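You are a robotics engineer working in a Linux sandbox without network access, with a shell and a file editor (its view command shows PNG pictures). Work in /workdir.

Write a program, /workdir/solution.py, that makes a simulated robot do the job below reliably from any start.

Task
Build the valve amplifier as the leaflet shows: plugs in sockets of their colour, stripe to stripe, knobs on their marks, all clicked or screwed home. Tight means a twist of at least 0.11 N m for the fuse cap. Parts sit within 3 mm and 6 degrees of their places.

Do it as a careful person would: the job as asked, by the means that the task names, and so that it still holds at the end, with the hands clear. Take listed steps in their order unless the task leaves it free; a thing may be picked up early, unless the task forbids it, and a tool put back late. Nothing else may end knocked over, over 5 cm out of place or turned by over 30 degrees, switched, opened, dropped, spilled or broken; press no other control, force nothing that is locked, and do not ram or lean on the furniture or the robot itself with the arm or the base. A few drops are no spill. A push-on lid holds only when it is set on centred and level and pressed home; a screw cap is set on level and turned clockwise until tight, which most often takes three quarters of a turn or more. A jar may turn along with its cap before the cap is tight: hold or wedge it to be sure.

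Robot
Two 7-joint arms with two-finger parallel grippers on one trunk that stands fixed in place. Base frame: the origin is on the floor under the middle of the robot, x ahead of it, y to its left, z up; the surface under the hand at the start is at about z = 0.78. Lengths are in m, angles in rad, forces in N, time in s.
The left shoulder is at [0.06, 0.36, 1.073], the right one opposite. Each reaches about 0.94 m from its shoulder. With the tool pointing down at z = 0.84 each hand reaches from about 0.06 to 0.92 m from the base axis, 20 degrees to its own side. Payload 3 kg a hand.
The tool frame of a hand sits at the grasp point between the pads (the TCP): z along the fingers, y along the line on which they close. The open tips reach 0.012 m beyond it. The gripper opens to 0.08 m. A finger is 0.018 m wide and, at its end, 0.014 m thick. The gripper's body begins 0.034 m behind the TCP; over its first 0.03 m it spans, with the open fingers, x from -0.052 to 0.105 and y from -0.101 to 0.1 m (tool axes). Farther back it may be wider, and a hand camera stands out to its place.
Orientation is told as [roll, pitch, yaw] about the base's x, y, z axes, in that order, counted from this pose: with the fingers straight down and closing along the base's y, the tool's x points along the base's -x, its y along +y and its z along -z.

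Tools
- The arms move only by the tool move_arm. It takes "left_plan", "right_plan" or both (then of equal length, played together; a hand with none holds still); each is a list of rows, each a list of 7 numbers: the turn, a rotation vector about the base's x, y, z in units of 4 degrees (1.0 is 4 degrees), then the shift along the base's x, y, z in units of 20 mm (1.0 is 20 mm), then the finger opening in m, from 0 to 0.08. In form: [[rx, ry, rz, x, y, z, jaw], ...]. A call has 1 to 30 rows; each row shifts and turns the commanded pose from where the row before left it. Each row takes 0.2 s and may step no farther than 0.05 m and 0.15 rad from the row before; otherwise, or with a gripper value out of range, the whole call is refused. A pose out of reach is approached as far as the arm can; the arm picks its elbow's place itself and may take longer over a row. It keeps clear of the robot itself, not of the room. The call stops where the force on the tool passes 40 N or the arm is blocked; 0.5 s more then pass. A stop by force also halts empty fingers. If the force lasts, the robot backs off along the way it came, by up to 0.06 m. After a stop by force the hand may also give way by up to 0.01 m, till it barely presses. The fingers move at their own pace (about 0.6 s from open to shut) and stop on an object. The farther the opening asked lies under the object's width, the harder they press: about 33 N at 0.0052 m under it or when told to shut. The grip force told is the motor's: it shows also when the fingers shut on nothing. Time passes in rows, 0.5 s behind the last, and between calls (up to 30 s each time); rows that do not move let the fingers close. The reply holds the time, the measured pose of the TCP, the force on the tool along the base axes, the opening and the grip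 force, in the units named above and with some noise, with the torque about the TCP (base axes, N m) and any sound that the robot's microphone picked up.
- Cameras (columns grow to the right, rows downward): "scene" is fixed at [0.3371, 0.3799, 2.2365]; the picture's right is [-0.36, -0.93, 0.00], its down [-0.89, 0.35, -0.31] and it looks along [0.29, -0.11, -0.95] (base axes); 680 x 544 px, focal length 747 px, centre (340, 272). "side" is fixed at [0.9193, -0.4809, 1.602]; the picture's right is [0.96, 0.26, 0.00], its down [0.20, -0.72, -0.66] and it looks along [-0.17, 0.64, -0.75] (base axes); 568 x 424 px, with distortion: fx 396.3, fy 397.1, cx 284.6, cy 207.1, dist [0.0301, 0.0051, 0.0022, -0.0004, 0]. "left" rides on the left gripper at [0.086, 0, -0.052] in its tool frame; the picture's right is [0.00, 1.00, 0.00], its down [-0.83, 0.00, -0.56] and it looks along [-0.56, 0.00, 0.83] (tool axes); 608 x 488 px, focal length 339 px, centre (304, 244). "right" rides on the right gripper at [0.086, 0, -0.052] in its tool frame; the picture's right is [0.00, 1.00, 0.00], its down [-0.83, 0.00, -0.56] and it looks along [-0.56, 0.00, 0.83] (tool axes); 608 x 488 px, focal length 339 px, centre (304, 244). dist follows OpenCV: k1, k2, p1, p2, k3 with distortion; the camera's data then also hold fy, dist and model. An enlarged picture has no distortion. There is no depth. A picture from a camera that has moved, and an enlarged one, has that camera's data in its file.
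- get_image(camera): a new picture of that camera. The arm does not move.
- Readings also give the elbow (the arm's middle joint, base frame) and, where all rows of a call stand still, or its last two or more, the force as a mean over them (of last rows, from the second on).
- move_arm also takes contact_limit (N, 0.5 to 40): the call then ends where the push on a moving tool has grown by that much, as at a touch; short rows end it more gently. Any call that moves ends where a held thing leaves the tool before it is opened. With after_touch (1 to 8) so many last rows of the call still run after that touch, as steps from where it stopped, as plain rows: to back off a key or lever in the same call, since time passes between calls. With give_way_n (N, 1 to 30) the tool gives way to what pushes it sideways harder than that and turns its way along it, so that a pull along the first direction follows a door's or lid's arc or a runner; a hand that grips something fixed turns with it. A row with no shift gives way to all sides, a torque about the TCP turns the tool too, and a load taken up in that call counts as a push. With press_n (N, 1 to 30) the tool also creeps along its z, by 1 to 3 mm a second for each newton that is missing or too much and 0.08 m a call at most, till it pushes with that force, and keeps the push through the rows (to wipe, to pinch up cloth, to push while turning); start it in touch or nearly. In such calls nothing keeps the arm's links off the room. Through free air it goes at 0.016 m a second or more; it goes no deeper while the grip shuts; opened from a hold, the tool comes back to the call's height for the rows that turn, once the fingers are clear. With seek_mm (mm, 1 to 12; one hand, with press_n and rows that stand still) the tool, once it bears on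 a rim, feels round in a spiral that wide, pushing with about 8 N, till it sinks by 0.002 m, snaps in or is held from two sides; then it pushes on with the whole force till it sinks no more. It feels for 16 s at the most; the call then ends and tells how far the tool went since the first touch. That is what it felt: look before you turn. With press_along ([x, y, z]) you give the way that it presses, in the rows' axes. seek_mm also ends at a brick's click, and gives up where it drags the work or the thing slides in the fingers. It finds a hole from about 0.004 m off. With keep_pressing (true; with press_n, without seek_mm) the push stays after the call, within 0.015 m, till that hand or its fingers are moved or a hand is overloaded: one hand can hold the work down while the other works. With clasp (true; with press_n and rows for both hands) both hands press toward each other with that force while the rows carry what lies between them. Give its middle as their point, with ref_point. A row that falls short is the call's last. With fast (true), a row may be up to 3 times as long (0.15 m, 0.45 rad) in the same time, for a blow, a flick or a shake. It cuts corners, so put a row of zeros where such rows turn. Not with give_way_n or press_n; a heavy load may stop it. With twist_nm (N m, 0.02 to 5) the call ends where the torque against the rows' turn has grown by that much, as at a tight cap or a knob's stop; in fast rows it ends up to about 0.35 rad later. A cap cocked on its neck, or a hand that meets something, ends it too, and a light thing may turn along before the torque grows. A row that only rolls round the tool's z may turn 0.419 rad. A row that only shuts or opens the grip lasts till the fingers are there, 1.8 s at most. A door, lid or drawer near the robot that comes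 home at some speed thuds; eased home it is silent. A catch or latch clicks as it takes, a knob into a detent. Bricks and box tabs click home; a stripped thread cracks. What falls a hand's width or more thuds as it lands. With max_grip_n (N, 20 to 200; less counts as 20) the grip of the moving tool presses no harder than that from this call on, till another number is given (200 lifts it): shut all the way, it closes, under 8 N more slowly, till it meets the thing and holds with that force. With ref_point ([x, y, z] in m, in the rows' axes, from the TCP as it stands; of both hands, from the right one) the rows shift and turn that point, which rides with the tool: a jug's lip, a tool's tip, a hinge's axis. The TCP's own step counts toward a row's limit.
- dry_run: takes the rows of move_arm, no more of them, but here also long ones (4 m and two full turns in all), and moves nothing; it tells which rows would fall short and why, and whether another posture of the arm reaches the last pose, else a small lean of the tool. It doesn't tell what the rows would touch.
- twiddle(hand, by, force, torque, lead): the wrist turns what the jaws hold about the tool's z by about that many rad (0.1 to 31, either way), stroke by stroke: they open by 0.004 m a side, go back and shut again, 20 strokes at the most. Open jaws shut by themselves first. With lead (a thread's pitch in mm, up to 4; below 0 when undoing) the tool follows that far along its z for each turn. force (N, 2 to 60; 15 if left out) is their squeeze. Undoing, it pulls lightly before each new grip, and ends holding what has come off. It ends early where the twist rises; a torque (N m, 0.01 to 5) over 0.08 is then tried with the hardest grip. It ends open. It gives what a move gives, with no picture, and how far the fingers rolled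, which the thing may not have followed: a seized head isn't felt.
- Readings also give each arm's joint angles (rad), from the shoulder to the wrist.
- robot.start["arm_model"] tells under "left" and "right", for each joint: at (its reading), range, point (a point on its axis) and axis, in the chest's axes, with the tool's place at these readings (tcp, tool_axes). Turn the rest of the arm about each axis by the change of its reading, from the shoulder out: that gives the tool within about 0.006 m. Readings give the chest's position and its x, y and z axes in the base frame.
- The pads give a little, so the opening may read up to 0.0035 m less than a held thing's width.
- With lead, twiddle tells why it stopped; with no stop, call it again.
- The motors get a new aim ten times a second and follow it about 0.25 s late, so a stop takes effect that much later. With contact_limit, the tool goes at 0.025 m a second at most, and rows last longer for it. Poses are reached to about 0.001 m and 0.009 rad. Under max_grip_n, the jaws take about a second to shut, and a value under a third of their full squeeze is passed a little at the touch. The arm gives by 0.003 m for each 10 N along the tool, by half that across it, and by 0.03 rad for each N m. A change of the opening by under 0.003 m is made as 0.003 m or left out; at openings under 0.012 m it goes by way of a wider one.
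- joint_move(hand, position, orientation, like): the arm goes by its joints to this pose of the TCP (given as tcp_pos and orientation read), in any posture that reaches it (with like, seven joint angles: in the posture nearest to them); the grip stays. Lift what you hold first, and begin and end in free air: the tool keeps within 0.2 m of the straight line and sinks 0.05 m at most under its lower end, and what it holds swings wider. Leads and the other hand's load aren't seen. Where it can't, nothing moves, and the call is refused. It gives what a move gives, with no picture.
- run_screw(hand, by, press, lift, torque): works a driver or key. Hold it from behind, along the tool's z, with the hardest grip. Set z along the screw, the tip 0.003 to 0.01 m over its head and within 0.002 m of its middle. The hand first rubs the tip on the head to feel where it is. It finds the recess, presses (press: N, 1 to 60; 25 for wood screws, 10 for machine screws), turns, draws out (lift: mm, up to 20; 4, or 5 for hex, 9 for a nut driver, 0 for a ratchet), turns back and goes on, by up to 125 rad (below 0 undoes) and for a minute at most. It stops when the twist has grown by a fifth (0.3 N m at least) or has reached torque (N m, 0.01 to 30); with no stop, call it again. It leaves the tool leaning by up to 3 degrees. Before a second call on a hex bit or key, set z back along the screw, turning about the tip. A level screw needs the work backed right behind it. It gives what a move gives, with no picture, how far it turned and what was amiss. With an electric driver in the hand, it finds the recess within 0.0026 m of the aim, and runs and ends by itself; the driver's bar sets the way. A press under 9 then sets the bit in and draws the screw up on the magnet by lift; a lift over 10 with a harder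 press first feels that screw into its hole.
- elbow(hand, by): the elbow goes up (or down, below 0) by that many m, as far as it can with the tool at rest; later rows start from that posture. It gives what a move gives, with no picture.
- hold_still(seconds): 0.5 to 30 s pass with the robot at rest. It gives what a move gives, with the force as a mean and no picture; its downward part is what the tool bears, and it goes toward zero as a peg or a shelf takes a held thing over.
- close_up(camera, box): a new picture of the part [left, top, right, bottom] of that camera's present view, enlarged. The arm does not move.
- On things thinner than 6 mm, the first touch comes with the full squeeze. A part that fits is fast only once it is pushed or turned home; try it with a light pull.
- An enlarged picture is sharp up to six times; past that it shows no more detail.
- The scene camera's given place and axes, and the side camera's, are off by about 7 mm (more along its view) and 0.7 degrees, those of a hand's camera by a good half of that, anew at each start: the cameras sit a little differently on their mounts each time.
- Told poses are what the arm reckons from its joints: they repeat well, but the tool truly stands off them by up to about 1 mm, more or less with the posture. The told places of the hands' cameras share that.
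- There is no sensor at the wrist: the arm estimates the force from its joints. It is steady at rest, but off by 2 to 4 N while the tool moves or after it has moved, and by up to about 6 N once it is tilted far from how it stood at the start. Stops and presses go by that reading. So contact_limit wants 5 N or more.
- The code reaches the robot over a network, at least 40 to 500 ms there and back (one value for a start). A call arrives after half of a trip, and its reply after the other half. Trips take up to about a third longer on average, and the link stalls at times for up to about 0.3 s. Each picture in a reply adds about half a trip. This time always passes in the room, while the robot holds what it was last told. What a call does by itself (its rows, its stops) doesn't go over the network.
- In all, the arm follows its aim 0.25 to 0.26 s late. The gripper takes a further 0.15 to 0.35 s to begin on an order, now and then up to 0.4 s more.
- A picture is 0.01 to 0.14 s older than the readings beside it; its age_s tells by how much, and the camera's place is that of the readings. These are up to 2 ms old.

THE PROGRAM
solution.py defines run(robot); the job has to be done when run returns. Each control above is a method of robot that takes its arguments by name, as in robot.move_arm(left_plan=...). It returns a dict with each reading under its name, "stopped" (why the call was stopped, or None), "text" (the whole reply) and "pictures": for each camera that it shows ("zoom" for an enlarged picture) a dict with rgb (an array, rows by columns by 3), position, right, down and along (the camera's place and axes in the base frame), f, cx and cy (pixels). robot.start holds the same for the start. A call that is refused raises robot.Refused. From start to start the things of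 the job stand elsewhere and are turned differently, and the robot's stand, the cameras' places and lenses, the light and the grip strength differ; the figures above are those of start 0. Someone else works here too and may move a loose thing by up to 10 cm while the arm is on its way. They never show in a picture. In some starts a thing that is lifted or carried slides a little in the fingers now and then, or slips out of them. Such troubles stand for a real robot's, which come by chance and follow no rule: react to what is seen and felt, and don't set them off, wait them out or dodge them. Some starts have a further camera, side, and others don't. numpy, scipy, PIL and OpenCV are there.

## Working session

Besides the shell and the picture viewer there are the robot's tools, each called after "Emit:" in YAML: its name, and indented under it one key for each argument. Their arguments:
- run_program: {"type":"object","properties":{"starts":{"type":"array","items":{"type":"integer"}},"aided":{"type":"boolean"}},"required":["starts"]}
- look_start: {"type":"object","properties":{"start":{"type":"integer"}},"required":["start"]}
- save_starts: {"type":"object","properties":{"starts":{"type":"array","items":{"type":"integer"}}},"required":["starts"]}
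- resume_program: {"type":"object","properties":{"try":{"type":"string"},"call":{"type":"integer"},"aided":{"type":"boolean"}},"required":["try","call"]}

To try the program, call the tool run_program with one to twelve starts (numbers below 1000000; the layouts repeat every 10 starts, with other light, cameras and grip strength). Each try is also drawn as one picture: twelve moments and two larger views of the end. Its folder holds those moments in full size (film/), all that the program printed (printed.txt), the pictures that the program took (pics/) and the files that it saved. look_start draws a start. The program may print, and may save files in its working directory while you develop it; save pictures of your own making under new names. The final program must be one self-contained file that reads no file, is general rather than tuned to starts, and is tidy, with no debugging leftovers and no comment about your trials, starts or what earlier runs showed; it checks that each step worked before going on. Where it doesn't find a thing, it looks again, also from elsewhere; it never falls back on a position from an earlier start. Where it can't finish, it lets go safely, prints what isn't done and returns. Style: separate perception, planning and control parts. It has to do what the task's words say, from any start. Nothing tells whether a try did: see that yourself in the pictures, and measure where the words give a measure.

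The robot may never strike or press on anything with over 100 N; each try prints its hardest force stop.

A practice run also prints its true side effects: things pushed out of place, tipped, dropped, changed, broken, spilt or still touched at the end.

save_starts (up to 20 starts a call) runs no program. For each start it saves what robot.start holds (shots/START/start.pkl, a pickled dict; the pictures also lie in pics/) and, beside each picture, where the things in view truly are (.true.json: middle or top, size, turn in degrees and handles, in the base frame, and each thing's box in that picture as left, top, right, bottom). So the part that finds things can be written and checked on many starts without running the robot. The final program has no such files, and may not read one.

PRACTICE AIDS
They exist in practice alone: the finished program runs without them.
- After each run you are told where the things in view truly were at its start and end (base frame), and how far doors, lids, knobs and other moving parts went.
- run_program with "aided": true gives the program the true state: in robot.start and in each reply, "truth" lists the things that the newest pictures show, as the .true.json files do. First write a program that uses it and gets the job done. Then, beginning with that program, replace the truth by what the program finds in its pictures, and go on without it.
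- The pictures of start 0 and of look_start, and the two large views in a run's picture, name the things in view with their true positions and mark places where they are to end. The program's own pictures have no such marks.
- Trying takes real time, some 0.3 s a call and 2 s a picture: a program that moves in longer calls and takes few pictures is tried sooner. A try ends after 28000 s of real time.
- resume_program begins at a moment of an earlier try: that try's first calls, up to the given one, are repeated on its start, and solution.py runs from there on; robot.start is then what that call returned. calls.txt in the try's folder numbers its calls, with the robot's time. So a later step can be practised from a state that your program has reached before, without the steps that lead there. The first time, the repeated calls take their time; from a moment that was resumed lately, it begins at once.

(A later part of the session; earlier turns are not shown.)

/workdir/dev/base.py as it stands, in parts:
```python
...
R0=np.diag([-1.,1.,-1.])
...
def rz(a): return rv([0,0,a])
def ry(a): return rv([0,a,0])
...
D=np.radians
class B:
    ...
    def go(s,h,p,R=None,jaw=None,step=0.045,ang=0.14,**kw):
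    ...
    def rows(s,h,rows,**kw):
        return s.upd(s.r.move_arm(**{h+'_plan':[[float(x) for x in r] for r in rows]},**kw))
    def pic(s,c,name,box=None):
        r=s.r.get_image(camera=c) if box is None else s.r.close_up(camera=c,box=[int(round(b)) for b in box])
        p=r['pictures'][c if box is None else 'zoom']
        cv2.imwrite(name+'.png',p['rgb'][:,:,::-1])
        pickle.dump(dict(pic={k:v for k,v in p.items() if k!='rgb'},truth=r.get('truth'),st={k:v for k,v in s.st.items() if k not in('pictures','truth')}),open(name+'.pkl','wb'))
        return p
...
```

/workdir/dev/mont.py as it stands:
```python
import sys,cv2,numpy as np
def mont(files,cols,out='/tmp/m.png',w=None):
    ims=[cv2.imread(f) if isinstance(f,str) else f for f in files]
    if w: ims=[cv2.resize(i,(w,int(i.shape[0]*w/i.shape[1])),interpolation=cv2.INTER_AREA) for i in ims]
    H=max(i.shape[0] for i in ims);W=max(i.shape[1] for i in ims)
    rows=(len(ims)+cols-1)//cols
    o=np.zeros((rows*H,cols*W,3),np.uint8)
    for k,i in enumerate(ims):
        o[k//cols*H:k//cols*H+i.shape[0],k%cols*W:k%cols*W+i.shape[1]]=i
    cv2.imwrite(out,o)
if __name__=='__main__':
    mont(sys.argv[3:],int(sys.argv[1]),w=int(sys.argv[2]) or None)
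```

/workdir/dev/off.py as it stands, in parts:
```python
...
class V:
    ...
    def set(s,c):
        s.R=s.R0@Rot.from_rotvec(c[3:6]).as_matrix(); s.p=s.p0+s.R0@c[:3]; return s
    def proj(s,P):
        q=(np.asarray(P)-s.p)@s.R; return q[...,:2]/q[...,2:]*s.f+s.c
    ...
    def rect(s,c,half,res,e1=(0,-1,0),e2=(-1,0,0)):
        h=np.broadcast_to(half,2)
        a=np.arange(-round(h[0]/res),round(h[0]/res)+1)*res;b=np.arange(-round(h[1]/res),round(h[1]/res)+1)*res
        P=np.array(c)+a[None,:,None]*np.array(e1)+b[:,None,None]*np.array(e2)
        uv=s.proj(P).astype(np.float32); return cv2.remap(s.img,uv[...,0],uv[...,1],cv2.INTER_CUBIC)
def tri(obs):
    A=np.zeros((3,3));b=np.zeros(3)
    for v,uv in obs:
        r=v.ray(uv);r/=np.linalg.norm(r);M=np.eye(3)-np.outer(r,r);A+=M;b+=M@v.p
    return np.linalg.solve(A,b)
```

```bash
cd /workdir && head -c 4500 runs/005_start0/printed.txt;  python3 dev/mont.py 3 500 runs/005_start0/?z?.png
```

```text
go 3.7 [0.6205, 0.1997, 1.0] [0.002, 0.003, 0.002] [-1.4, 1.6, 0.7] [-0.2, -0.06, 0.01] None
zero 4.5 [0.6205, 0.1997, 1.0001] [0.0, 0.002, 0.002] [-1.3, 1.6, 0.1] [-0.19, -0.04, 0.03] None
zero 5.3 [0.6205, 0.1997, 1.0001] [0.0, 0.002, 0.002] [-1.2, 1.5, 0.1] [-0.19, -0.03, 0.03] None
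zero 6.2 [0.6205, 0.1997, 1.0001] [0.0, 0.002, 0.002] [-1.2, 1.6, 0.1] [-0.2, -0.03, 0.03] None
x+.3 7.0 [0.6205, 0.1997, 1.0001] [0.0, 0.002, 0.002] [-1.2, 1.6, 0.1] [-0.2, -0.04, 0.03] None
x+.3 7.9 [0.6205, 0.1997, 1.0001] [0.0, 0.002, 0.002] [-1.2, 1.6, 0.1] [-0.19, -0.03, 0.03] None
x+.3 8.7 [0.6216, 0.1994, 0.9998] [0.0, 0.002, 0.002] [-1.3, 1.6, 0.3] [-0.16, -0.11, 0.11] None
x+.3 9.6 [0.6215, 0.1995, 0.9998] [0.0, 0.002, 0.002] [-1.3, 1.6, 0.3] [-0.17, -0.11, 0.11] None
x+.3 10.4 [0.6215, 0.1995, 0.9998] [0.0, 0.002, 0.002] [-1.3, 1.6, 0.3] [-0.16, -0.11, 0.11] None
x-.3 11.2 [0.6215, 0.1995, 0.9998] [0.0, 0.002, 0.002] [-1.3, 1.6, 0.3] [-0.17, -0.11, 0.11] None
x-.3 12.1 [0.6215, 0.1995, 0.9998] [0.0, 0.002, 0.002] [-1.3, 1.6, 0.2] [-0.17, -0.11, 0.11] None
x-.3 12.9 [0.6215, 0.1995, 0.9998] [0.0, 0.002, 0.002] [-1.4, 1.6, 0.3] [-0.16, -0.12, 0.1] None
x-.3 13.8 [0.6205, 0.1998, 1.0003] [0.0, 0.002, 0.002] [-1.1, 1.4, 0.0] [-0.12, -0.13, 0.11] None
x-.3 14.6 [0.6206, 0.1998, 1.0002] [0.0, 0.002, 0.002] [-1.1, 1.4, 0.0] [-0.12, -0.12, 0.11] None
y+.5 15.4 [0.6206, 0.1998, 1.0002] [0.0, 0.002, 0.002] [-1.1, 1.4, -0.1] [-0.11, -0.13, 0.12] None
y+.5 16.3 [0.6206, 0.1998, 1.0002] [0.0, 0.002, 0.002] [-1.1, 1.4, -0.1] [-0.12, -0.13, 0.11] None
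y+.5 17.1 [0.62, 0.2013, 1.0001] [0.0, 0.002, 0.0] [-1.1, 1.0, 0.0] [0.0, -0.12, 0.15] None
y+.5 18.0 [0.6205, 0.2011, 0.9999] [0.0, 0.002, 0.0] [-0.8, 1.0, 0.3] [-0.03, -0.1, 0.12] None
z-5 18.8 [0.6203, 0.2011, 0.9951] [0.0, 0.002, 0.002] [-0.3, -0.4, 0.8] [0.03, -0.06, 0.05] None
z-5 19.7 [0.6206, 0.2013, 0.9901] [0.0, 0.002, 0.002] [-0.5, 0.4, 0.8] [-0.13, 0.04, 0.11] None
z-5 20.5 [0.6205, 0.2012, 0.9859] [0.0, 0.002, 0.002] [-0.4, 0.8, 0.1] [-0.07, -0.01, 0.17] None
z-5 21.4 [0.6206, 0.2012, 0.9806] [0.0, 0.002, 0.002] [-1.2, 0.6, -0.4] [-0.1, -0.1, 0.16] None
ry+.0035 22.2 [0.6206, 0.2012, 0.9807] [0.0, 0.002, 0.002] [-1.3, 0.6, -0.4] [-0.1, -0.1, 0.17] None
ry+.0035 23.0 [0.6206, 0.2012, 0.9805] [0.003, 0.01, 0.002] [-1.4, 0.6, -0.9] [-0.14, -0.04, 0.15] None
ry+.0035 23.9 [0.6206, 0.2012, 0.9805] [0.002, 0.009, 0.002] [-1.3, 0.6, -0.9] [-0.14, -0.04, 0.16] None
ry+.0035 24.7 [0.6206, 0.2012, 0.9805] [0.002, 0.009, 0.002] [-1.3, 0.5, -0.9] [-0.14, -0.04, 0.15] None
go 25.9 [0.6498, 0.2508, 0.9997] [-0.002, 0.003, -0.002] [-1.2, 0.6, -1.2] [-0.14, -0.11, 0.12] None
go 26.7 [0.6502, 0.2496, 0.9999] [-0.002, 0.005, -0.002] [-0.7, 1.2, -1.1] [-0.19, -0.08, 0.09] None
go 27.6 [0.6502, 0.2496, 0.9995] [0.002, -0.002, -0.002] [-0.7, 0.8, -1.1] [-0.11, 0.01, 0.18] None
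go 28.4 [0.6494, 0.2502, 1.0004] [0.002, -0.002, -0.002] [-0.6, 0.9, -1.3] [0.0, 0.01, 0.15] None
{'stopped': None, 'text': 'left hand would fall short: row 1 (row 1: the arm is stretched; short by 0.102 m and 0.0 rad; no clear posture reaches the last pose from here)', 'left hand would fall short': 'row 1 (row 1: the arm is stretched; short by 0.102 m and 0.0 rad; no clear posture reaches the last pose from here)', 'truth': [{'name': 'transformer cover', 'centre': [0.924, -0.095, 0.814], 'size': [0.054, 0.058, 0.052], 'yaw': 167.0, 'tilt': 0, 'foot_top_z': [0.788, 0.84]}, {'name': 'transformer cover', 'centre': [0.764, -0.13, 0.814], 'size': [0.054, 0.058, 0.052], 'yaw': -18.0, 'tilt': 0, 'foot_top_z': [0.788, 0.84]}, {'name': 'transformer cover', 'centre': [0.893, 0.197, 0.814], 'size': [0.054, 0.058, 0.052], 'yaw': -174.0, 'tilt': 0, 'foot_top_z': [0.788, 0.84]}, {'name': 'valve shield', 'centre': [0.768, -0.056, 0.816], 'size': [0.039, 0.037, 0.056], 'yaw': 98.0, 'tilt': 0, 'foot_top_z': [0.788, 0.844]}, {'name': 'valve shield', 'centre': [0.579, 0.119, 0.816], 'size': [0.039, 0.037, 0.056], 'yaw': -125.0, 'tilt': 0, 'foot_top_z': [0.788, 0.844]}, {'name': 'power valve', 'centre': [0.562, 0.277, 0.803], 'size': [0.031, 0.031, 0.106], 'yaw': 46.0, 'tilt': 91, 'foot_top_z': [0.786, 0.82]}, {'name': 'power valve', 'centre': [0.561, 0.332, 0.803], 'size': [0.031, 0.031, 0.106], 'yaw': -156.0, 'tilt': 91, 'foot_top_z': [0.786, 0.82]}, {'name': 'power valve', 'centre': [0.65, 0.591, 0.803], 'size': [0.031, 0.031, 0.106], 'yaw': -21.0, 'tilt': 91, 'foot_top_z': [0.786, 0.82]}, {'name': 'power valve', 'centre': [0.808, 0.582, 0.803
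```

View /tmp/m.png

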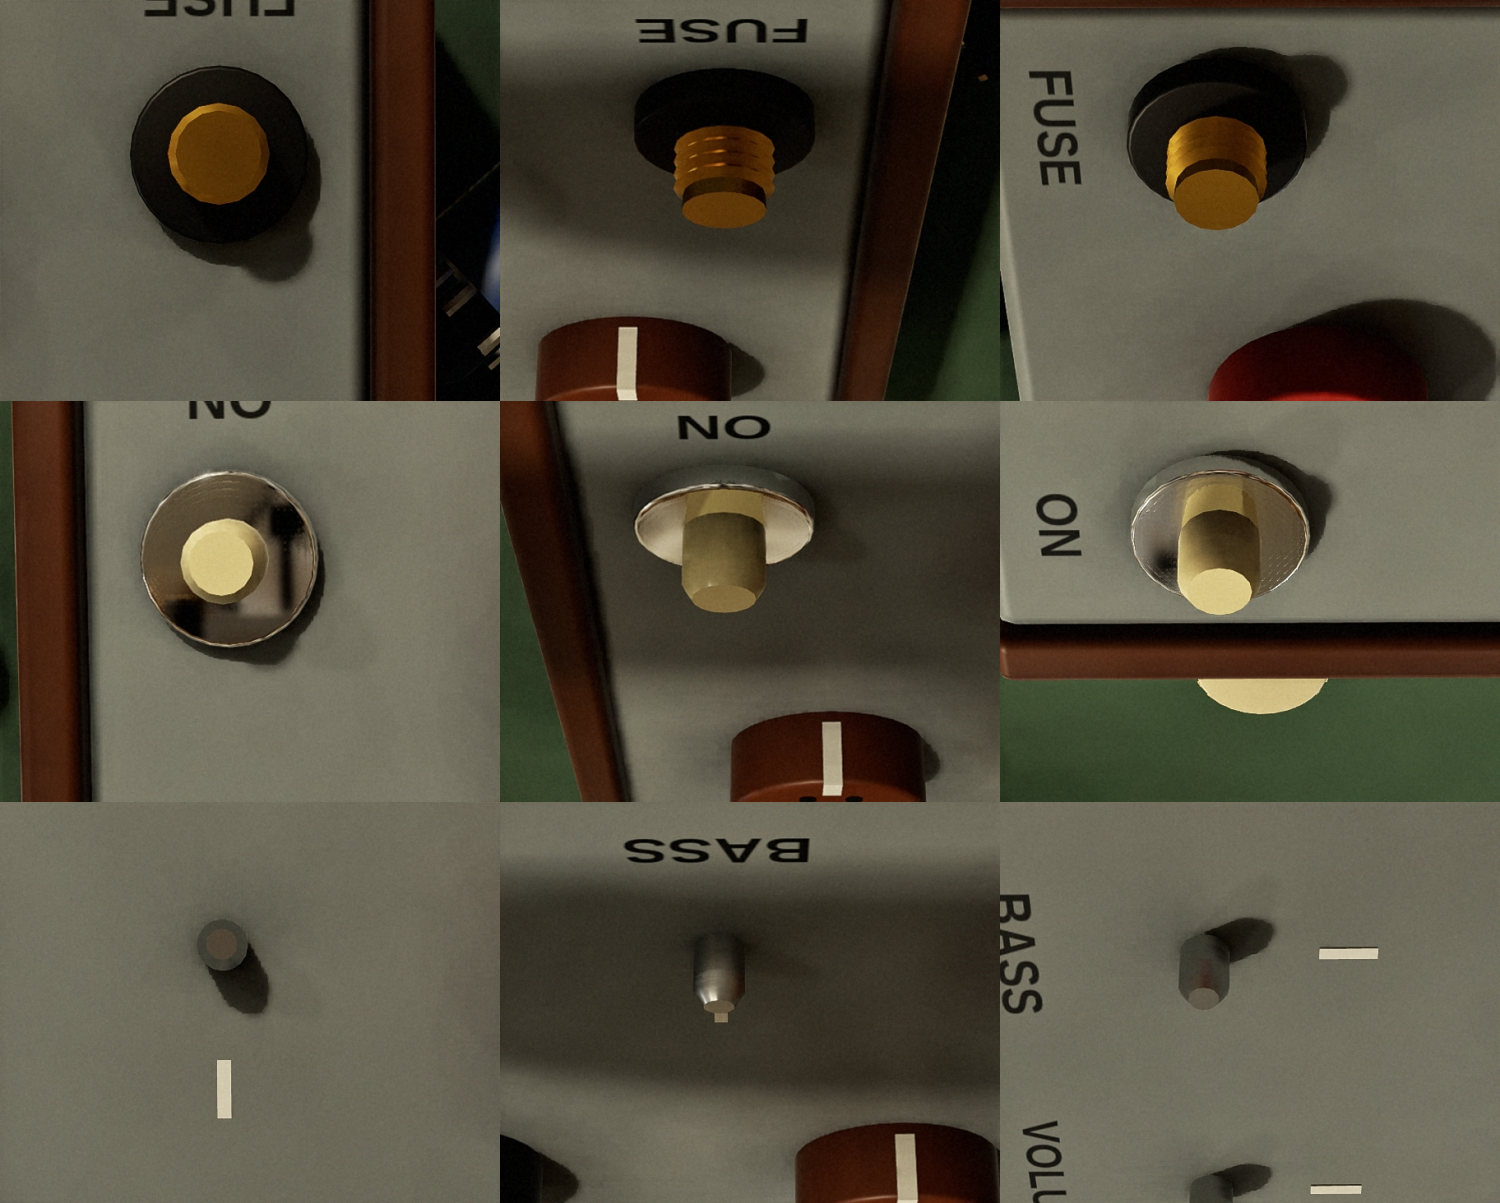

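```bash
cd /workdir && grep -o "^{'stopped': None, 'text': '[^']*'" runs/005_start0/printed.txt; grep -o "^{'stopped': None, 'text': \"[^\"]*\"" runs/005_start0/printed.txt; cat >> dev/off.py <<'E'
SOCK=np.array([[-.068,-.098,0],[-.068,.098,0],[0,-.072,0],[0,.072,0],[0,-.135,0],[0,.135,0],[.072,-.064,0],[.072,.064,0]])
def templ(res,half=0.0145):
    a=np.arange(-round(half/res)*4-1.5,round(half/res)*4+2)*res/4
    X,Y=np.meshgrid(a,a); t=np.ones_like(X)
    t[np.hypot(X,Y)<.0044]=0; t[(abs(X)<.0017)&(Y>0)&(Y<.007)]=0
    for k in range(8):
        an=np.pi/8+k*np.pi/4; t[np.hypot(X-.0095*np.cos(an),Y-.0095*np.sin(an))<.0013]=0.15
    m=(np.hypot(X,Y)<.0135)&~((abs(X)<.0025)&(Y>.0103))
    n=len(a)//4
    return cv2.resize(t.astype(np.float32),(n,n),interpolation=cv2.INTER_AREA),cv2.resize(m.astype(np.float32),(n,n),interpolation=cv2.INTER_NEAREST)
def sockobs(v,S,res=0.0002,rng=0.008):
    T,M=templ(res);T=cv2.GaussianBlur(T,(0,0),1.5);obs=[]
    for k,s in enumerate(S):
        im=v.rect(s,0.0145+rng,res).astype(np.float32).max(2)
        c=cv2.matchTemplate(im,T,cv2.TM_CCOEFF_NORMED,mask=M); c=np.nan_to_num(c,posinf=0,neginf=0)
        _,mx,_,(i,j)=cv2.minMaxLoc(c)
        if mx>0.85 and 0<i<c.shape[1]-1 and 0<j<c.shape[0]-1:
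            dx=.5*(c[j,i-1]-c[j,i+1])/(c[j,i-1]+c[j,i+1]-2*mx);dy=.5*(c[j-1,i]-c[j+1,i])/(c[j-1,i]+c[j+1,i]-2*mx)
            h=(c.shape[0]-1)/2
            obs.append((k,v.proj(s+np.array([-(j+dy-h),-(i+dx-h),0])*res)))
    return obs
E
cat > /tmp/t.py <<'E'
import sys; sys.path.insert(0,'dev')
from off import *
corr=np.load('/tmp/corr2.npy')
names=[f'runs/004_start0/{c}{i}' for c in 'dc' for i in range(9)]+[f'runs/005_start0/{c}o{i}' for c in 'fjs' for i in range(3)]
vs=[V(n,corr) for n in names]
O=np.array([0.7336,0.1896,0.8445])
obs=[sockobs(v,SOCK+O) for v in vs]
def f(x):
    S=SOCK@Rot.from_rotvec([0,0,x[9]]).as_matrix().T+x[6:9]
    return np.concatenate([(v.set(x).proj(S[k])-uv)/v.f*300 for v,ob in zip(vs,obs) for k,uv in ob])
r=least_squares(f,np.r_[corr,O,0]);x=r.x;print(x,r.fun.std())
np.save('/tmp/corr3.npy',x)
Rc=Rot.from_rotvec([0,0,x[9]]).as_matrix();S=SOCK@Rc.T+x[6:9]
zs=[]
for v,ob,n in zip(vs,obs,names):
    g=lambda c:np.concatenate([(v.set(c).proj(S[k])-uv)/v.f*300/0.05 for k,uv in ob]+[(c-x[:6])/[.0004,.0004,.0004,.001,.001,.001]])
    c=least_squares(g,x[:6]).x; v.set(c)
    if '005' in n: zs.append(V(n[:-2]+'z'+n[-1],c)); print(len(ob),c-x[:6])
def o(i,a,b): return zs[i],((a-500*(i%3)+.5)*608/500-.5,(b-401*(i//3)+.5)*608/500-.5)
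L=lambda P:(P-x[6:9])@Rc*1000
print('fuse top',L(tri([o(0,219,153),o(1,724,209.5),o(2,1216.5,199.5)])))
print('lamp top',L(tri([o(3,220,564),o(4,724,598),o(5,1220,591.5)])))
print('shaft top',L(tri([o(6,221.5,943.5),o(7,718.5,1006),o(8,1203,998.5)])))
print('mark',L(tri([o(6,224,1089),o(8,1348.5,953.5)])))
def o(i,x,y): return vs[i],(x-608*(i%3),y-488*(i//3))
print('tr',L(tri([o(0,234,436),o(1,1041,390),o(2,1315,314),o(3,249,925),o(6,88,1218),o(7,700,1149),o(8,1712,1149)][1:3]+[o(0,234,436)])))
for z in(0.033,):
  ims=[vs[i].rect(x[6:9]+Rc@[.072,y,z],0.035,0.0002,-Rc[:,1],-Rc[:,0]) for y in(.133,0,-.133) for i in (9,12,15,16,17)]
  for im in ims: cv2.rectangle(im,(175-115,175-125),(175+115,175+125),(0,255,0),1)
  mont([np.clip(i*1.8,0,255).astype(np.uint8) for i in ims],5)
E
python3 /tmp/t.py
```

```text
{'stopped': None, 'text': 'left hand would fall short: row 1 (row 1: the arm is stretched; short by 0.102 m and 0.0 rad; no clear posture reaches the last pose from here)'
{'stopped': None, 'text': 'every row is in reach'
{'stopped': None, 'text': 'left hand would fall short: row 2 (row 2: joint 7 at its end (1 is at the shoulder); short by 0.003 m and 0.209 rad; another posture of the arm reaches the last pose)'
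[ 0.0036  0.0049  0.0001 -0.0029  0.004   0.0053  0.7336  0.1895  0.8456  0.0007] 0.37486487983526884
2 [ 0.0002 -0.0001 -0.0002  0.0001  0.0002 -0.0002]
3 [-0.0002 -0.0002 -0.0003 -0.0006 -0.0015  0.0005]
5 [-0.      0.0001  0.0005  0.0029 -0.0015  0.0009]
3 [ 0.     -0.0001 -0.0003 -0.0003  0.0008 -0.0009]
3 [-0.0002 -0.     -0.0003 -0.0009 -0.0004  0.0007]
3 [ 0.0003  0.      0.0004  0.0013 -0.0013  0.0009]
3 [-0.     -0.0002 -0.0002 -0.0008  0.0007 -0.0003]
3 [-0.0004 -0.     -0.0004  0.     -0.0008  0.001 ]
7 [ 0.0003  0.0001  0.0006  0.0027 -0.0016  0.0004]
fuse top [-81.8103 151.0536   0.7813]
lamp top [ -81.8995 -150.9903   -0.0462]
shaft top [-74.0215  44.8948  -4.1574]
mark [-56.4714  44.7951 -12.1603]
tr [ 93.9014 -21.2091  35.7565]
```

View /tmp/m.png

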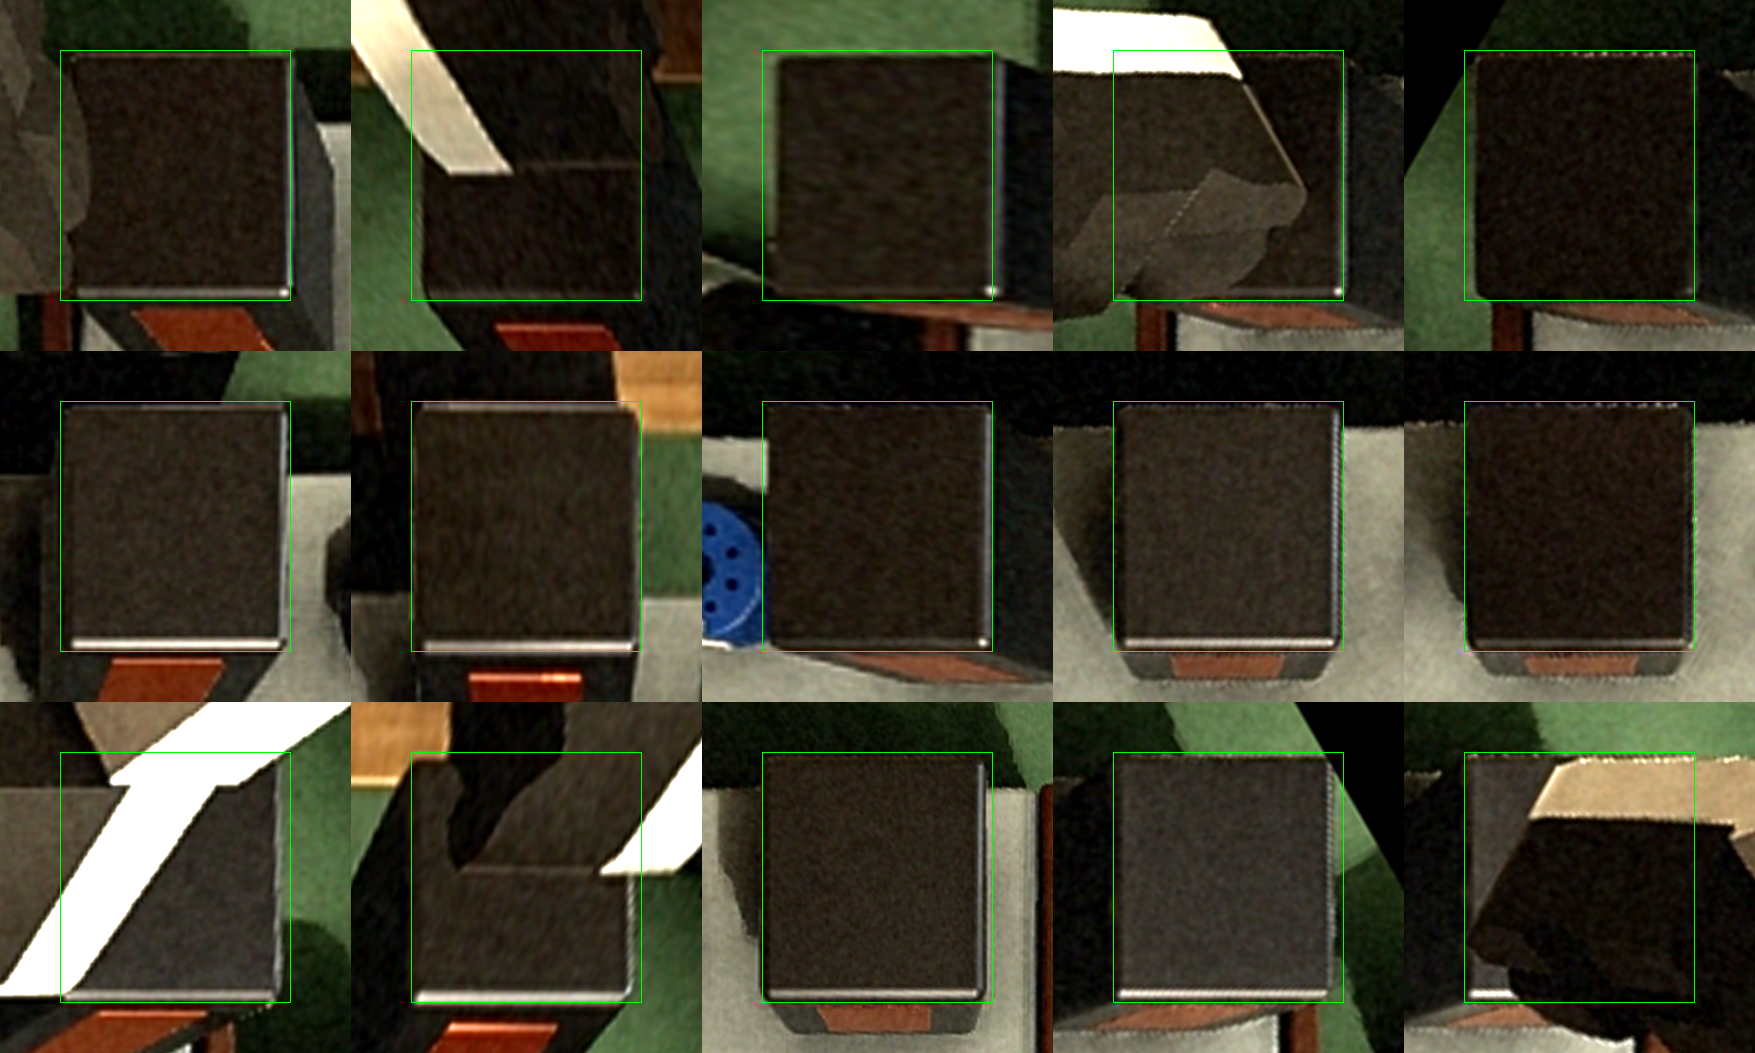

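```bash
cd /workdir
cat > dev/e4.py <<'E'
def run(robot):
    b=B(robot)
    O=np.array([0.7336,0.1895,0.833])
    def show(t,h): 
        s=b.st; print(t,s['time_s'],s[h+'_tcp_pos'],s[h+'_ft_force'],s[h+'_moment'],s[h+'_width'],s[h+'_grasp_force'],s['stopped'],[l for l in s['text'].split('\n') if not l.startswith(('left','right','chest','time'))])
    def truth(n):
        r=robot.get_image(camera='scene'); print([(t['centre'],t['yaw'],t['tilt']) for t in r['truth'] if t['name'].startswith(n)])
    def grip(h,j,**kw):
        b.jaw[h]=j; b.rows(h,[[0,0,0,0,0,0,j]],**kw)
    def pick(h,p,R,open_=0.06):
        b.go(h,[p[0],p[1],1.0],R,jaw=open_); b.go(h,np.array(p)+[0,0,.03],R); b.go(h,p,R,step=0.01); grip(h,0); show('grip',h); b.go(h,[p[0],p[1],1.0],R)
    def place(h,p,R,above,open_=0.06):
        b.go(h,[p[0],p[1],1.0],R); b.go(h,np.array(p)+[0,0,above+.01],R);b.go(h,np.array(p)+[0,0,above],R,step=0.005); show('pre',h); print('goal',p)
        for i in range(int(above/0.002)+5):
            b.rows(h,[[0,0,0,0,0,-.1,0]]); s=b.st
            print('  ',(np.array(s[h+'_tcp_pos'])-p)*1000,s[h+'_ft_force'],s['stopped'] or '',*[l for l in s['text'].split('\n') if not l.startswith(('left','right','chest','time'))])
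            if s[h+'_ft_force'][2]>28: break
        b.rows(h,[[0,0,0,0,0,.35,0]]); show('relax',h)
        grip(h,open_); b.go(h,[p[0],p[1],1.0],R)
    pick('left',[0.677,0.385,0.864],rz(D(24))@R0)
    place('left',O+[.072,.064,.0126+.864-.801],R0,0.016); b.pic('left','a'); truth('cap')
    pick('left',[0.752,0.385,0.880],rz(D(18))@R0)
    b.pic('left','b')
    place('left',O+[0,0,.0126+.88-.801],R0,0.016); b.pic('left','c'); truth('rect')
    b.go('left',[0.5,0.4,1.1],R0)
    pick('right',[0.657,-0.162,0.804],rz(D(-40))@R0,0.045)
    b.pic('right','d')
    place('right',O+[-.074,-.045,.016],R0,0.012,0.04); b.pic('right','e'); truth('control')
E
cat dev/base.py dev/e4.py > solution.py
```

```text
(no output)
```

Emit:
run_program:
  starts: [2]
  aided: true

```text
start 2: the program ran to its end; ended at 89 s after 75 calls; force stops 1, the hardest at 42 N; side effects: none; picture: runs/006_start2/film.png
truly, at the start (base frame, m): transformer cover middle [0.922, -0.154, 0.814], turned -40.0 degrees; transformer cover middle [0.567, -0.119, 0.814], turned 152.0 degrees; transformer cover middle [0.895, 0.245, 0.814], turned -62.0 degrees; valve shield middle [0.735, -0.085, 0.816], turned 92.0 degrees; valve shield middle [0.618, -0.3, 0.816], turned -47.0 degrees; power valve middle [0.794, 0.573, 0.803], turned -97.0 degrees; power valve middle [0.588, 0.422, 0.803], turned -110.0 degrees; power valve middle [0.72, 0.452, 0.803], turned -161.0 degrees; power valve middle [0.549, 0.583, 0.803], turned -162.0 degrees; rectifier valve middle [0.752, 0.385, 0.842], turned -72.0 degrees; driver valve middle [0.561, 0.233, 0.803], turned 158.0 degrees; driver valve middle [0.646, 0.623, 0.797], turned 43.0 degrees; capacitor can middle [0.677, 0.385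, 0.831], turned -66.0 degrees; capacitor can middle [0.571, 0.32, 0.804], turned -72.0 degrees; control knob middle [0.675, -0.117, 0.797], turned -4.0 degrees; control knob middle [0.657, -0.162, 0.797], turned -130.0 degrees
truly, at the end (base frame, m): transformer cover middle [0.922, -0.154, 0.814], turned -40.0 degrees; transformer cover middle [0.567, -0.119, 0.814], turned 152.0 degrees; transformer cover middle [0.895, 0.245, 0.814], turned -63.0 degrees; valve shield middle [0.735, -0.085, 0.816], turned 92.0 degrees; valve shield middle [0.618, -0.3, 0.816], turned -47.0 degrees; power valve middle [0.794, 0.573, 0.803], turned -97.0 degrees; power valve middle [0.588, 0.422, 0.803], turned -110.0 degrees; power valve middle [0.72, 0.452, 0.803], turned -161.0 degrees; power valve middle [0.549, 0.583, 0.803], turned -162.0 degrees; rectifier valve middle [0.698, 0.112, 0.854], turned -8.0 degrees; driver valve middle [0.561, 0.233, 0.803], turned 158.0 degrees; driver valve middle [0.646, 0.623, 0.797], turned 43.0 degrees; capacitor can middle [0.886, 0.178, 0.829], turned 80.0 degrees; capacitor can middle [0.571, 0.32, 0.804], turned -72.0 degrees; control knob middle [0.675, -0.117, 0.797], turned -4.0 degrees; control knob middle [0.663, 0.149, 0.848], turned -82.0 degrees
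-0.7] [-0.15, -0.15, 0.24] 0.0347 34.7 None ['stops so far: 1, the hardest at 42 N']
goal [0.7336 0.1895 0.9246]
   [ 0.2  0.1 13. ] [0.6, 1.5, -0.5]  stops so far: 1, the hardest at 42 N
   [ 0.3  0.  11.6] [0.7, 1.4, -0.4]  stops so far: 1, the hardest at 42 N
   [0.5 0.1 9.3] [1.2, 1.1, -0.8]  stops so far: 1, the hardest at 42 N
   [0.2 0.2 7. ] [1.3, 1.0, -1.3]  stops so far: 1, the hardest at 42 N
   [ 0.5 -0.1  5.5] [1.4, 0.9, -1.0]  stops so far: 1, the hardest at 42 N
   [0.4 0.2 3. ] [1.6, 0.9, -0.3]  stops so far: 1, the hardest at 42 N
   [0.2 0.1 0.9] [1.5, 1.3, -0.4]  stops so far: 1, the hardest at 42 N
   [0.4 0.  0.5] [1.0, 1.4, 1.9]  stops so far: 1, the hardest at 42 N
   [ 0.4 -0.2  0.4] [0.2, 1.5, 5.8]  stops so far: 1, the hardest at 42 N
   [ 0.8 -0.3  0.3] [-0.5, 2.0, 9.0]  stops so far: 1, the hardest at 42 N
   [ 0.6 -0.3  0.3] [-0.4, 1.8, 12.2]  stops so far: 1, the hardest at 42 N
   [ 0.8 -0.1  0.3] [-1.2, 2.1, 15.3]  stops so far: 1, the hardest at 42 N
   [ 1.1 -0.2  0.3] [-2.3, 2.3, 18.6]  stops so far: 1, the hardest at 42 N
relax 54.3 [0.7346, 0.1896, 0.925] [1.2, 1.7, 7.3] [-0.12, -0.11, 0.09] 0.0347 35.0 None ['stops so far: 1, the hardest at 42 N']
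[([0.68, 0.119, 0.854], 0.0, 84)]
grip 66.9 [0.6582, -0.1615, 0.808] [-7.8, -4.6, 15.2] [0.84, -1.26, 0.1] 0.0228 35.0 None ['stops so far: 1, the hardest at 42 N']
pre 74.0 [0.6597, 0.1445, 0.8622] [-0.3, 0.2, 1.8] [-0.27, -0.03, 0.01] 0.0228 34.4 None ['stops so far: 1, the hardest at 42 N']
goal [0.6596 0.1445 0.849 ]
   [-0.1  0.1 13.1] [-1.4, -0.8, 5.4]  stops so far: 1, the hardest at 42 N
   [-0.   0.2 13.1] [-2.8, -1.9, 8.8]  stops so far: 1, the hardest at 42 N
   [ 0.1  0.3 13.1] [-3.0, -2.2, 10.0]  stops so far: 1, the hardest at 42 N
   [ 0.2  0.5 13.1] [-1.8, -2.9, 12.4]  stops so far: 1, the hardest at 42 N
   [ 0.2  0.4 13.2] [-1.3, -1.8, 16.8]  stops so far: 1, the hardest at 42 N
   [ 0.2  0.4 13.1] [-2.1, -2.4, 18.4]  stops so far: 1, the hardest at 42 N
   [ 0.4  0.5 13. ] [-4.2, -4.0, 23.0]  stops so far: 1, the hardest at 42 N
   [ 0.7  0.7 12.5] [-4.7, -4.3, 24.5]  stops so far: 1, the hardest at 42 N
   [ 0.7  1.1 11.9] [-5.0, -5.0, 26.9]  stops so far: 1, the hardest at 42 N
   [ 0.8  1.1 11.8] [-6.4, -6.4, 29.3]  stops so far: 1, the hardest at 42 N
relax 84.2 [0.6604, 0.1457, 0.8608] [-2.5, -3.1, 18.8] [-0.43, 0.18, 0.03] 0.0228 35.1 None ['stops so far: 1, the hardest at 42 N']
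[([0.675, -0.117, 0.797], -4.0, 0), ([0.663, 0.149, 0.848], -82.0, 34)]
```

```bash
cd /workdir && head -c 4000 runs/006_start2/printed.txt;  python3 dev/mont.py 3 500 runs/006_start2/?.png
```

```text
grip 7.0 [0.6768, 0.385, 0.8632] [1.2, 2.0, 0.0] [-0.32, 0.1, 0.22] 0.031 35.6 None []
STOP stopped in row 5 (left hand): the force on the tool passed its limit at 42 N (the readings are from after the stop); the commanded pose is now the measured one
pre 13.8 [0.8099, 0.2556, 0.942] [0.2, 1.9, 2.7] [-0.3, -0.05, 0.11] 0.031 35.1 stopped in row 5 (left hand): the force on the tool passed its limit at 42 N (the readings are from after the stop); the commanded pose is now the measured one ['stops so far: 1, the hardest at 42 N', 'stopped in row 5 (left hand): the force on the tool passed its limit at 42 N (the readings are from after the stop); the commanded pose is now the measured one']
goal [0.8056 0.2535 0.9086]
   [ 4.2  1.9 33.4] [0.4, 3.0, 4.5]  stops so far: 1, the hardest at 42 N
   [ 4.3  2.  33.4] [-1.0, 2.3, 7.5]  stops so far: 1, the hardest at 42 N
   [ 4.1  2.  33.4] [0.6, 1.9, 10.2]  stops so far: 1, the hardest at 42 N
   [ 4.4  2.  33.4] [-1.6, 2.4, 13.2]  stops so far: 1, the hardest at 42 N
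   [ 4.2  2.  33.4] [-0.7, 2.3, 15.7]  stops so far: 1, the hardest at 42 N
   [ 4.7  1.9 33.4] [-3.4, 2.9, 18.9]  stops so far: 1, the hardest at 42 N
   [ 4.7  1.8 33.4] [-2.6, 4.0, 21.4]  stops so far: 1, the hardest at 42 N
   [ 4.8  1.9 33.4] [-3.3, 3.2, 24.0]  stops so far: 1, the hardest at 42 N
   [ 5.3  1.6 33.4] [-2.6, 4.0, 26.9]  stops so far: 1, the hardest at 42 N
   [ 5.5  1.7 33.4] [-2.5, 3.1, 29.8]  stops so far: 1, the hardest at 42 N
relax 24.2 [0.8111, 0.2551, 0.942] [0.9, 3.3, 19.2] [-0.18, 0.03, 0.13] 0.031 35.1 None ['stops so far: 1, the hardest at 42 N']
[([0.886, 0.178, 0.829], 80.0, 180), ([0.571, 0.32, 0.804], -72.0, 90)]
grip 35.1 [0.7526, 0.3854, 0.8801] [0.8, 1.5, 0.5] [-0.28, -0.12, 0.16] 0.0347 35.0 None ['stops so far: 1, the hardest at 42 N']
pre 41.1 [0.7338, 0.1894, 0.9403] [0.0, 1.4, -0.7] [-0.15, -0.15, 0.24] 0.0347 34.7 None ['stops so far: 1, the hardest at 42 N']
goal [0.7336 0.1895 0.9246]
   [ 0.2  0.1 13. ] [0.6, 1.5, -0.5]  stops so far: 1, the hardest at 42 N
   [ 0.3  0.  11.6] [0.7, 1.4, -0.4]  stops so far: 1, the hardest at 42 N
   [0.5 0.1 9.3] [1.2, 1.1, -0.8]  stops so far: 1, the hardest at 42 N
   [0.2 0.2 7. ] [1.3, 1.0, -1.3]  stops so far: 1, the hardest at 42 N
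   [ 0.5 -0.1  5.5] [1.4, 0.9, -1.0]  stops so far: 1, the hardest at 42 N
   [0.4 0.2 3. ] [1.6, 0.9, -0.3]  stops so far: 1, the hardest at 42 N
   [0.2 0.1 0.9] [1.5, 1.3, -0.4]  stops so far: 1, the hardest at 42 N
   [0.4 0.  0.5] [1.0, 1.4, 1.9]  stops so far: 1, the hardest at 42 N
   [ 0.4 -0.2  0.4] [0.2, 1.5, 5.8]  stops so far: 1, the hardest at 42 N
   [ 0.8 -0.3  0.3] [-0.5, 2.0, 9.0]  stops so far: 1, the hardest at 42 N
   [ 0.6 -0.3  0.3] [-0.4, 1.8, 12.2]  stops so far: 1, the hardest at 42 N
   [ 0.8 -0.1  0.3] [-1.2, 2.1, 15.3]  stops so far: 1, the hardest at 42 N
   [ 1.1 -0.2  0.3] [-2.3, 2.3, 18.6]  stops so far: 1, the hardest at 42 N
relax 54.3 [0.7346, 0.1896, 0.925] [1.2, 1.7, 7.3] [-0.12, -0.11, 0.09] 0.0347 35.0 None ['stops so far: 1, the hardest at 42 N']
[([0.68, 0.119, 0.854], 0.0, 84)]
grip 66.9 [0.6582, -0.1615, 0.808] [-7.8, -4.6, 15.2] [0.84, -1.26, 0.1] 0.0228 35.0 None ['stops so far: 1, the hardest at 42 N']
pre 74.0 [0.6597, 0.1445, 0.8622] [-0.3, 0.2, 1.8] [-0.27, -0.03, 0.01] 0.0228 34.4 None ['stops so far: 1, the hardest at 42 N']
goal [0.6596 0.1445 0.849 ]
   [-0.1  0.1 13.1] [-1.4, -0.8, 5.4]  stops so far: 1, the hardest at 42 N
   [-0.   0.2 13.1] [-2.8, -1.9, 8.8]  stops so far: 1, the hardest at 42 N
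   [ 0.1  0.3 13.1] [-3.0, -2.2, 10.0]  stops so far: 1, the hardest at 42 N
   [ 0.2  0.5 13.1] [-1.8, -2.9, 12.4]  stops so far: 1, the hardest at 42 N
   [ 0.2  0.4 13.2] [-1.3, -1.8, 16.8]  stops so far: 1, the hardest at 42 N
   [ 0.2  0.4 13.1] [-2.1, -2.4, 18.4]  stops so far: 1, the hardest at 42 N
   [ 0.4  0.5 13. ] [-4.2, -4.0, 23.0]  stops so far: 1, the hardest at 42 N
   [ 0.7  0.7 12.5] [-4.7, -4.3, 24.5]  stops so far: 1, the hardest at 42 N
   
```

View /tmp/m.png

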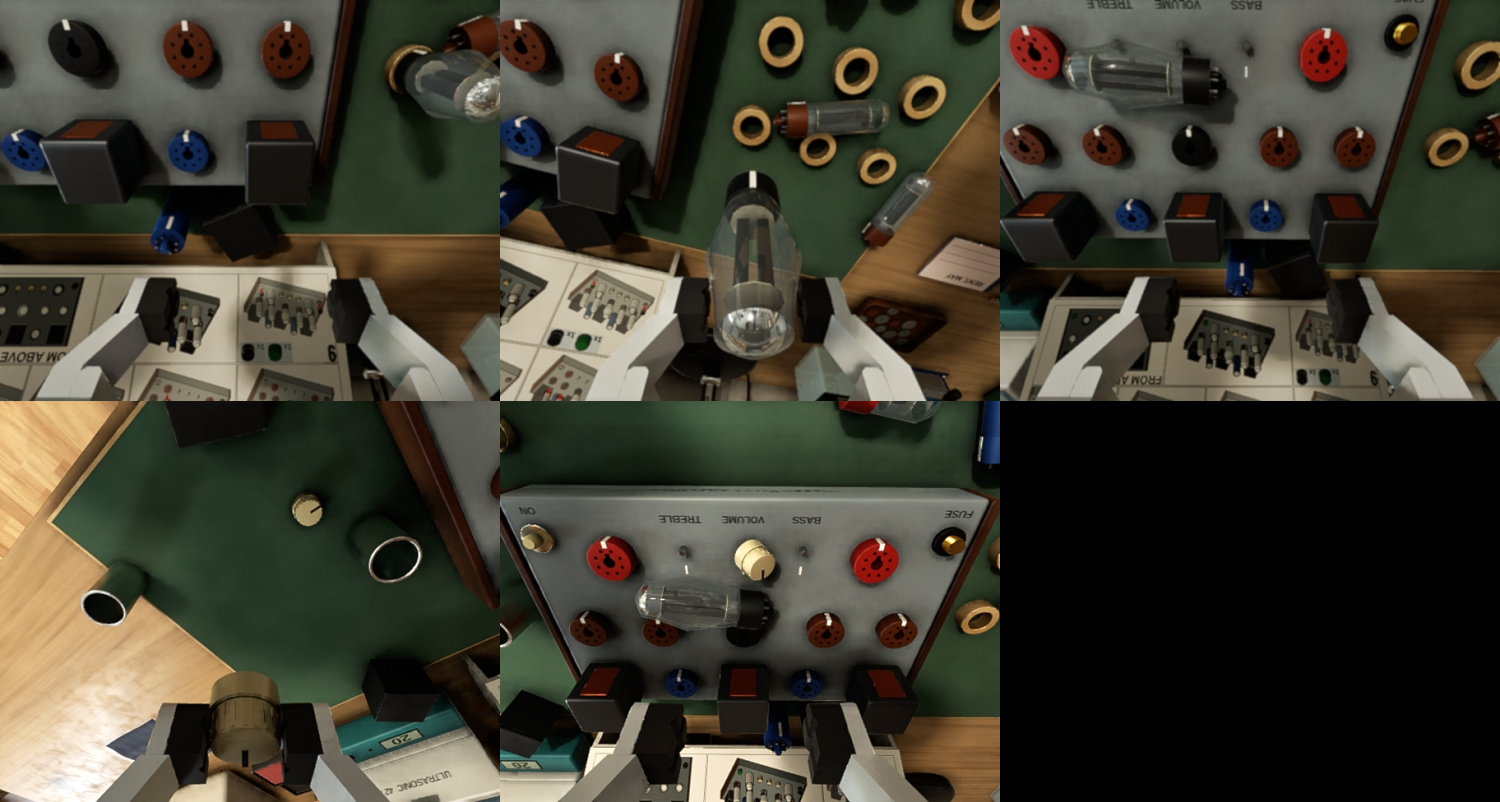

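```bash
cd /workdir && cat > dev/x.py <<'E'
class X(B):
    def extra(b): return [l for l in b.st['text'].split('\n') if not l.startswith(('left','right','chest','time','stops so'))]
    def show(b,t,h): 
        s=b.st; print(t,s[h+'_tcp_pos'],s[h+'_ft_force'],s[h+'_moment'],s[h+'_width'],s[h+'_grasp_force'],*b.extra())
    def truth(b,n):
        r=b.r.get_image(camera='scene'); print([(t['centre'],t['yaw'],t['tilt']) for t in r['truth'] if t['name'].startswith(n)])
    def grip(b,h,j,**kw):
        b.jaw[h]=j; b.rows(h,[[0,0,0,0,0,0,j]],**kw)
    def pick(b,h,p,R,open_=0.06):
        b.go(h,[p[0],p[1],1.0],R,jaw=open_); b.go(h,np.array(p)+[0,0,.03],R); b.go(h,p,R,step=0.01); b.grip(h,0); b.show('grip',h); b.go(h,[p[0],p[1],1.0],R)
    def place(b,h,p,R,above,open_=0.06,release=True,fmax=30):
        b.go(h,[p[0],p[1],1.0],R); b.go(h,np.array(p)+[0,0,above+.01],R);b.go(h,np.array(p)+[0,0,above],R,step=0.005)
        o=[]
        for i in range(int(above/0.003)+9):
            b.rows(h,[[0,0,0,0,0,-.15,0]]); s=b.st
            o+=['%.1f:%.0f'%((s[h+'_tcp_pos'][2]-p[2])*1000,s[h+'_ft_force'][2]),*b.extra()]
            if s[h+'_ft_force'][2]>fmax: break
        print(*o, (np.array(s[h+'_tcp_pos'])-p)*1000)
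        if not release: return
        b.go(h,None,R)
        b.grip(h,open_); b.go(h,[p[0],p[1],1.0],R)
E
cat > dev/e4.py <<'E'
def run(robot):
    b=X(robot)
    O=np.array([0.7336,0.1395,0.833])
    b.pick('left',[0.677,0.385,0.864],rz(D(24))@R0)
    b.place('left',O+[.072,.064,.0126+.864-.801],R0,0.016); b.pic('left','a'); b.truth('cap')
    b.pick('left',[0.752,0.385,0.880],rz(D(18))@R0)
    b.place('left',O+[0.001,0.001,.0126+.88-.801],rz(D(4))@R0,0.016); b.pic('left','c'); b.truth('rect')
    b.go('left',[0.5,0.4,1.1],R0)
    T=rz(D(90))@R0
    b.pick('right',[0.657,-0.162,0.804],rz(D(-40))@T,0.045)
    b.place('right',O+[-.074,-.045,.016],T,0.012,0.04); b.pic('right','e'); b.truth('control')
    b.pick('right',[0.567,-0.119,0.83],rz(D(62))@ry(D(-20))@R0,0.08)
    b.pic('right','f')
    b.place('right',O+[.072,-.132,.042],ry(D(-20))@R0,0.052,0.08); b.pic('right','g'); b.truth('trans')
    b.pick('right',[0.618,-0.3,0.835],R0,0.06)
    b.pic('right','h')
    b.place('right',O+[-.068,-.098,.047],R0,0.018,0.06); b.pic('right','i'); b.truth('valve sh')
E
cat dev/base.py dev/x.py dev/e4.py > solution.py
```

```text
(no output)
```

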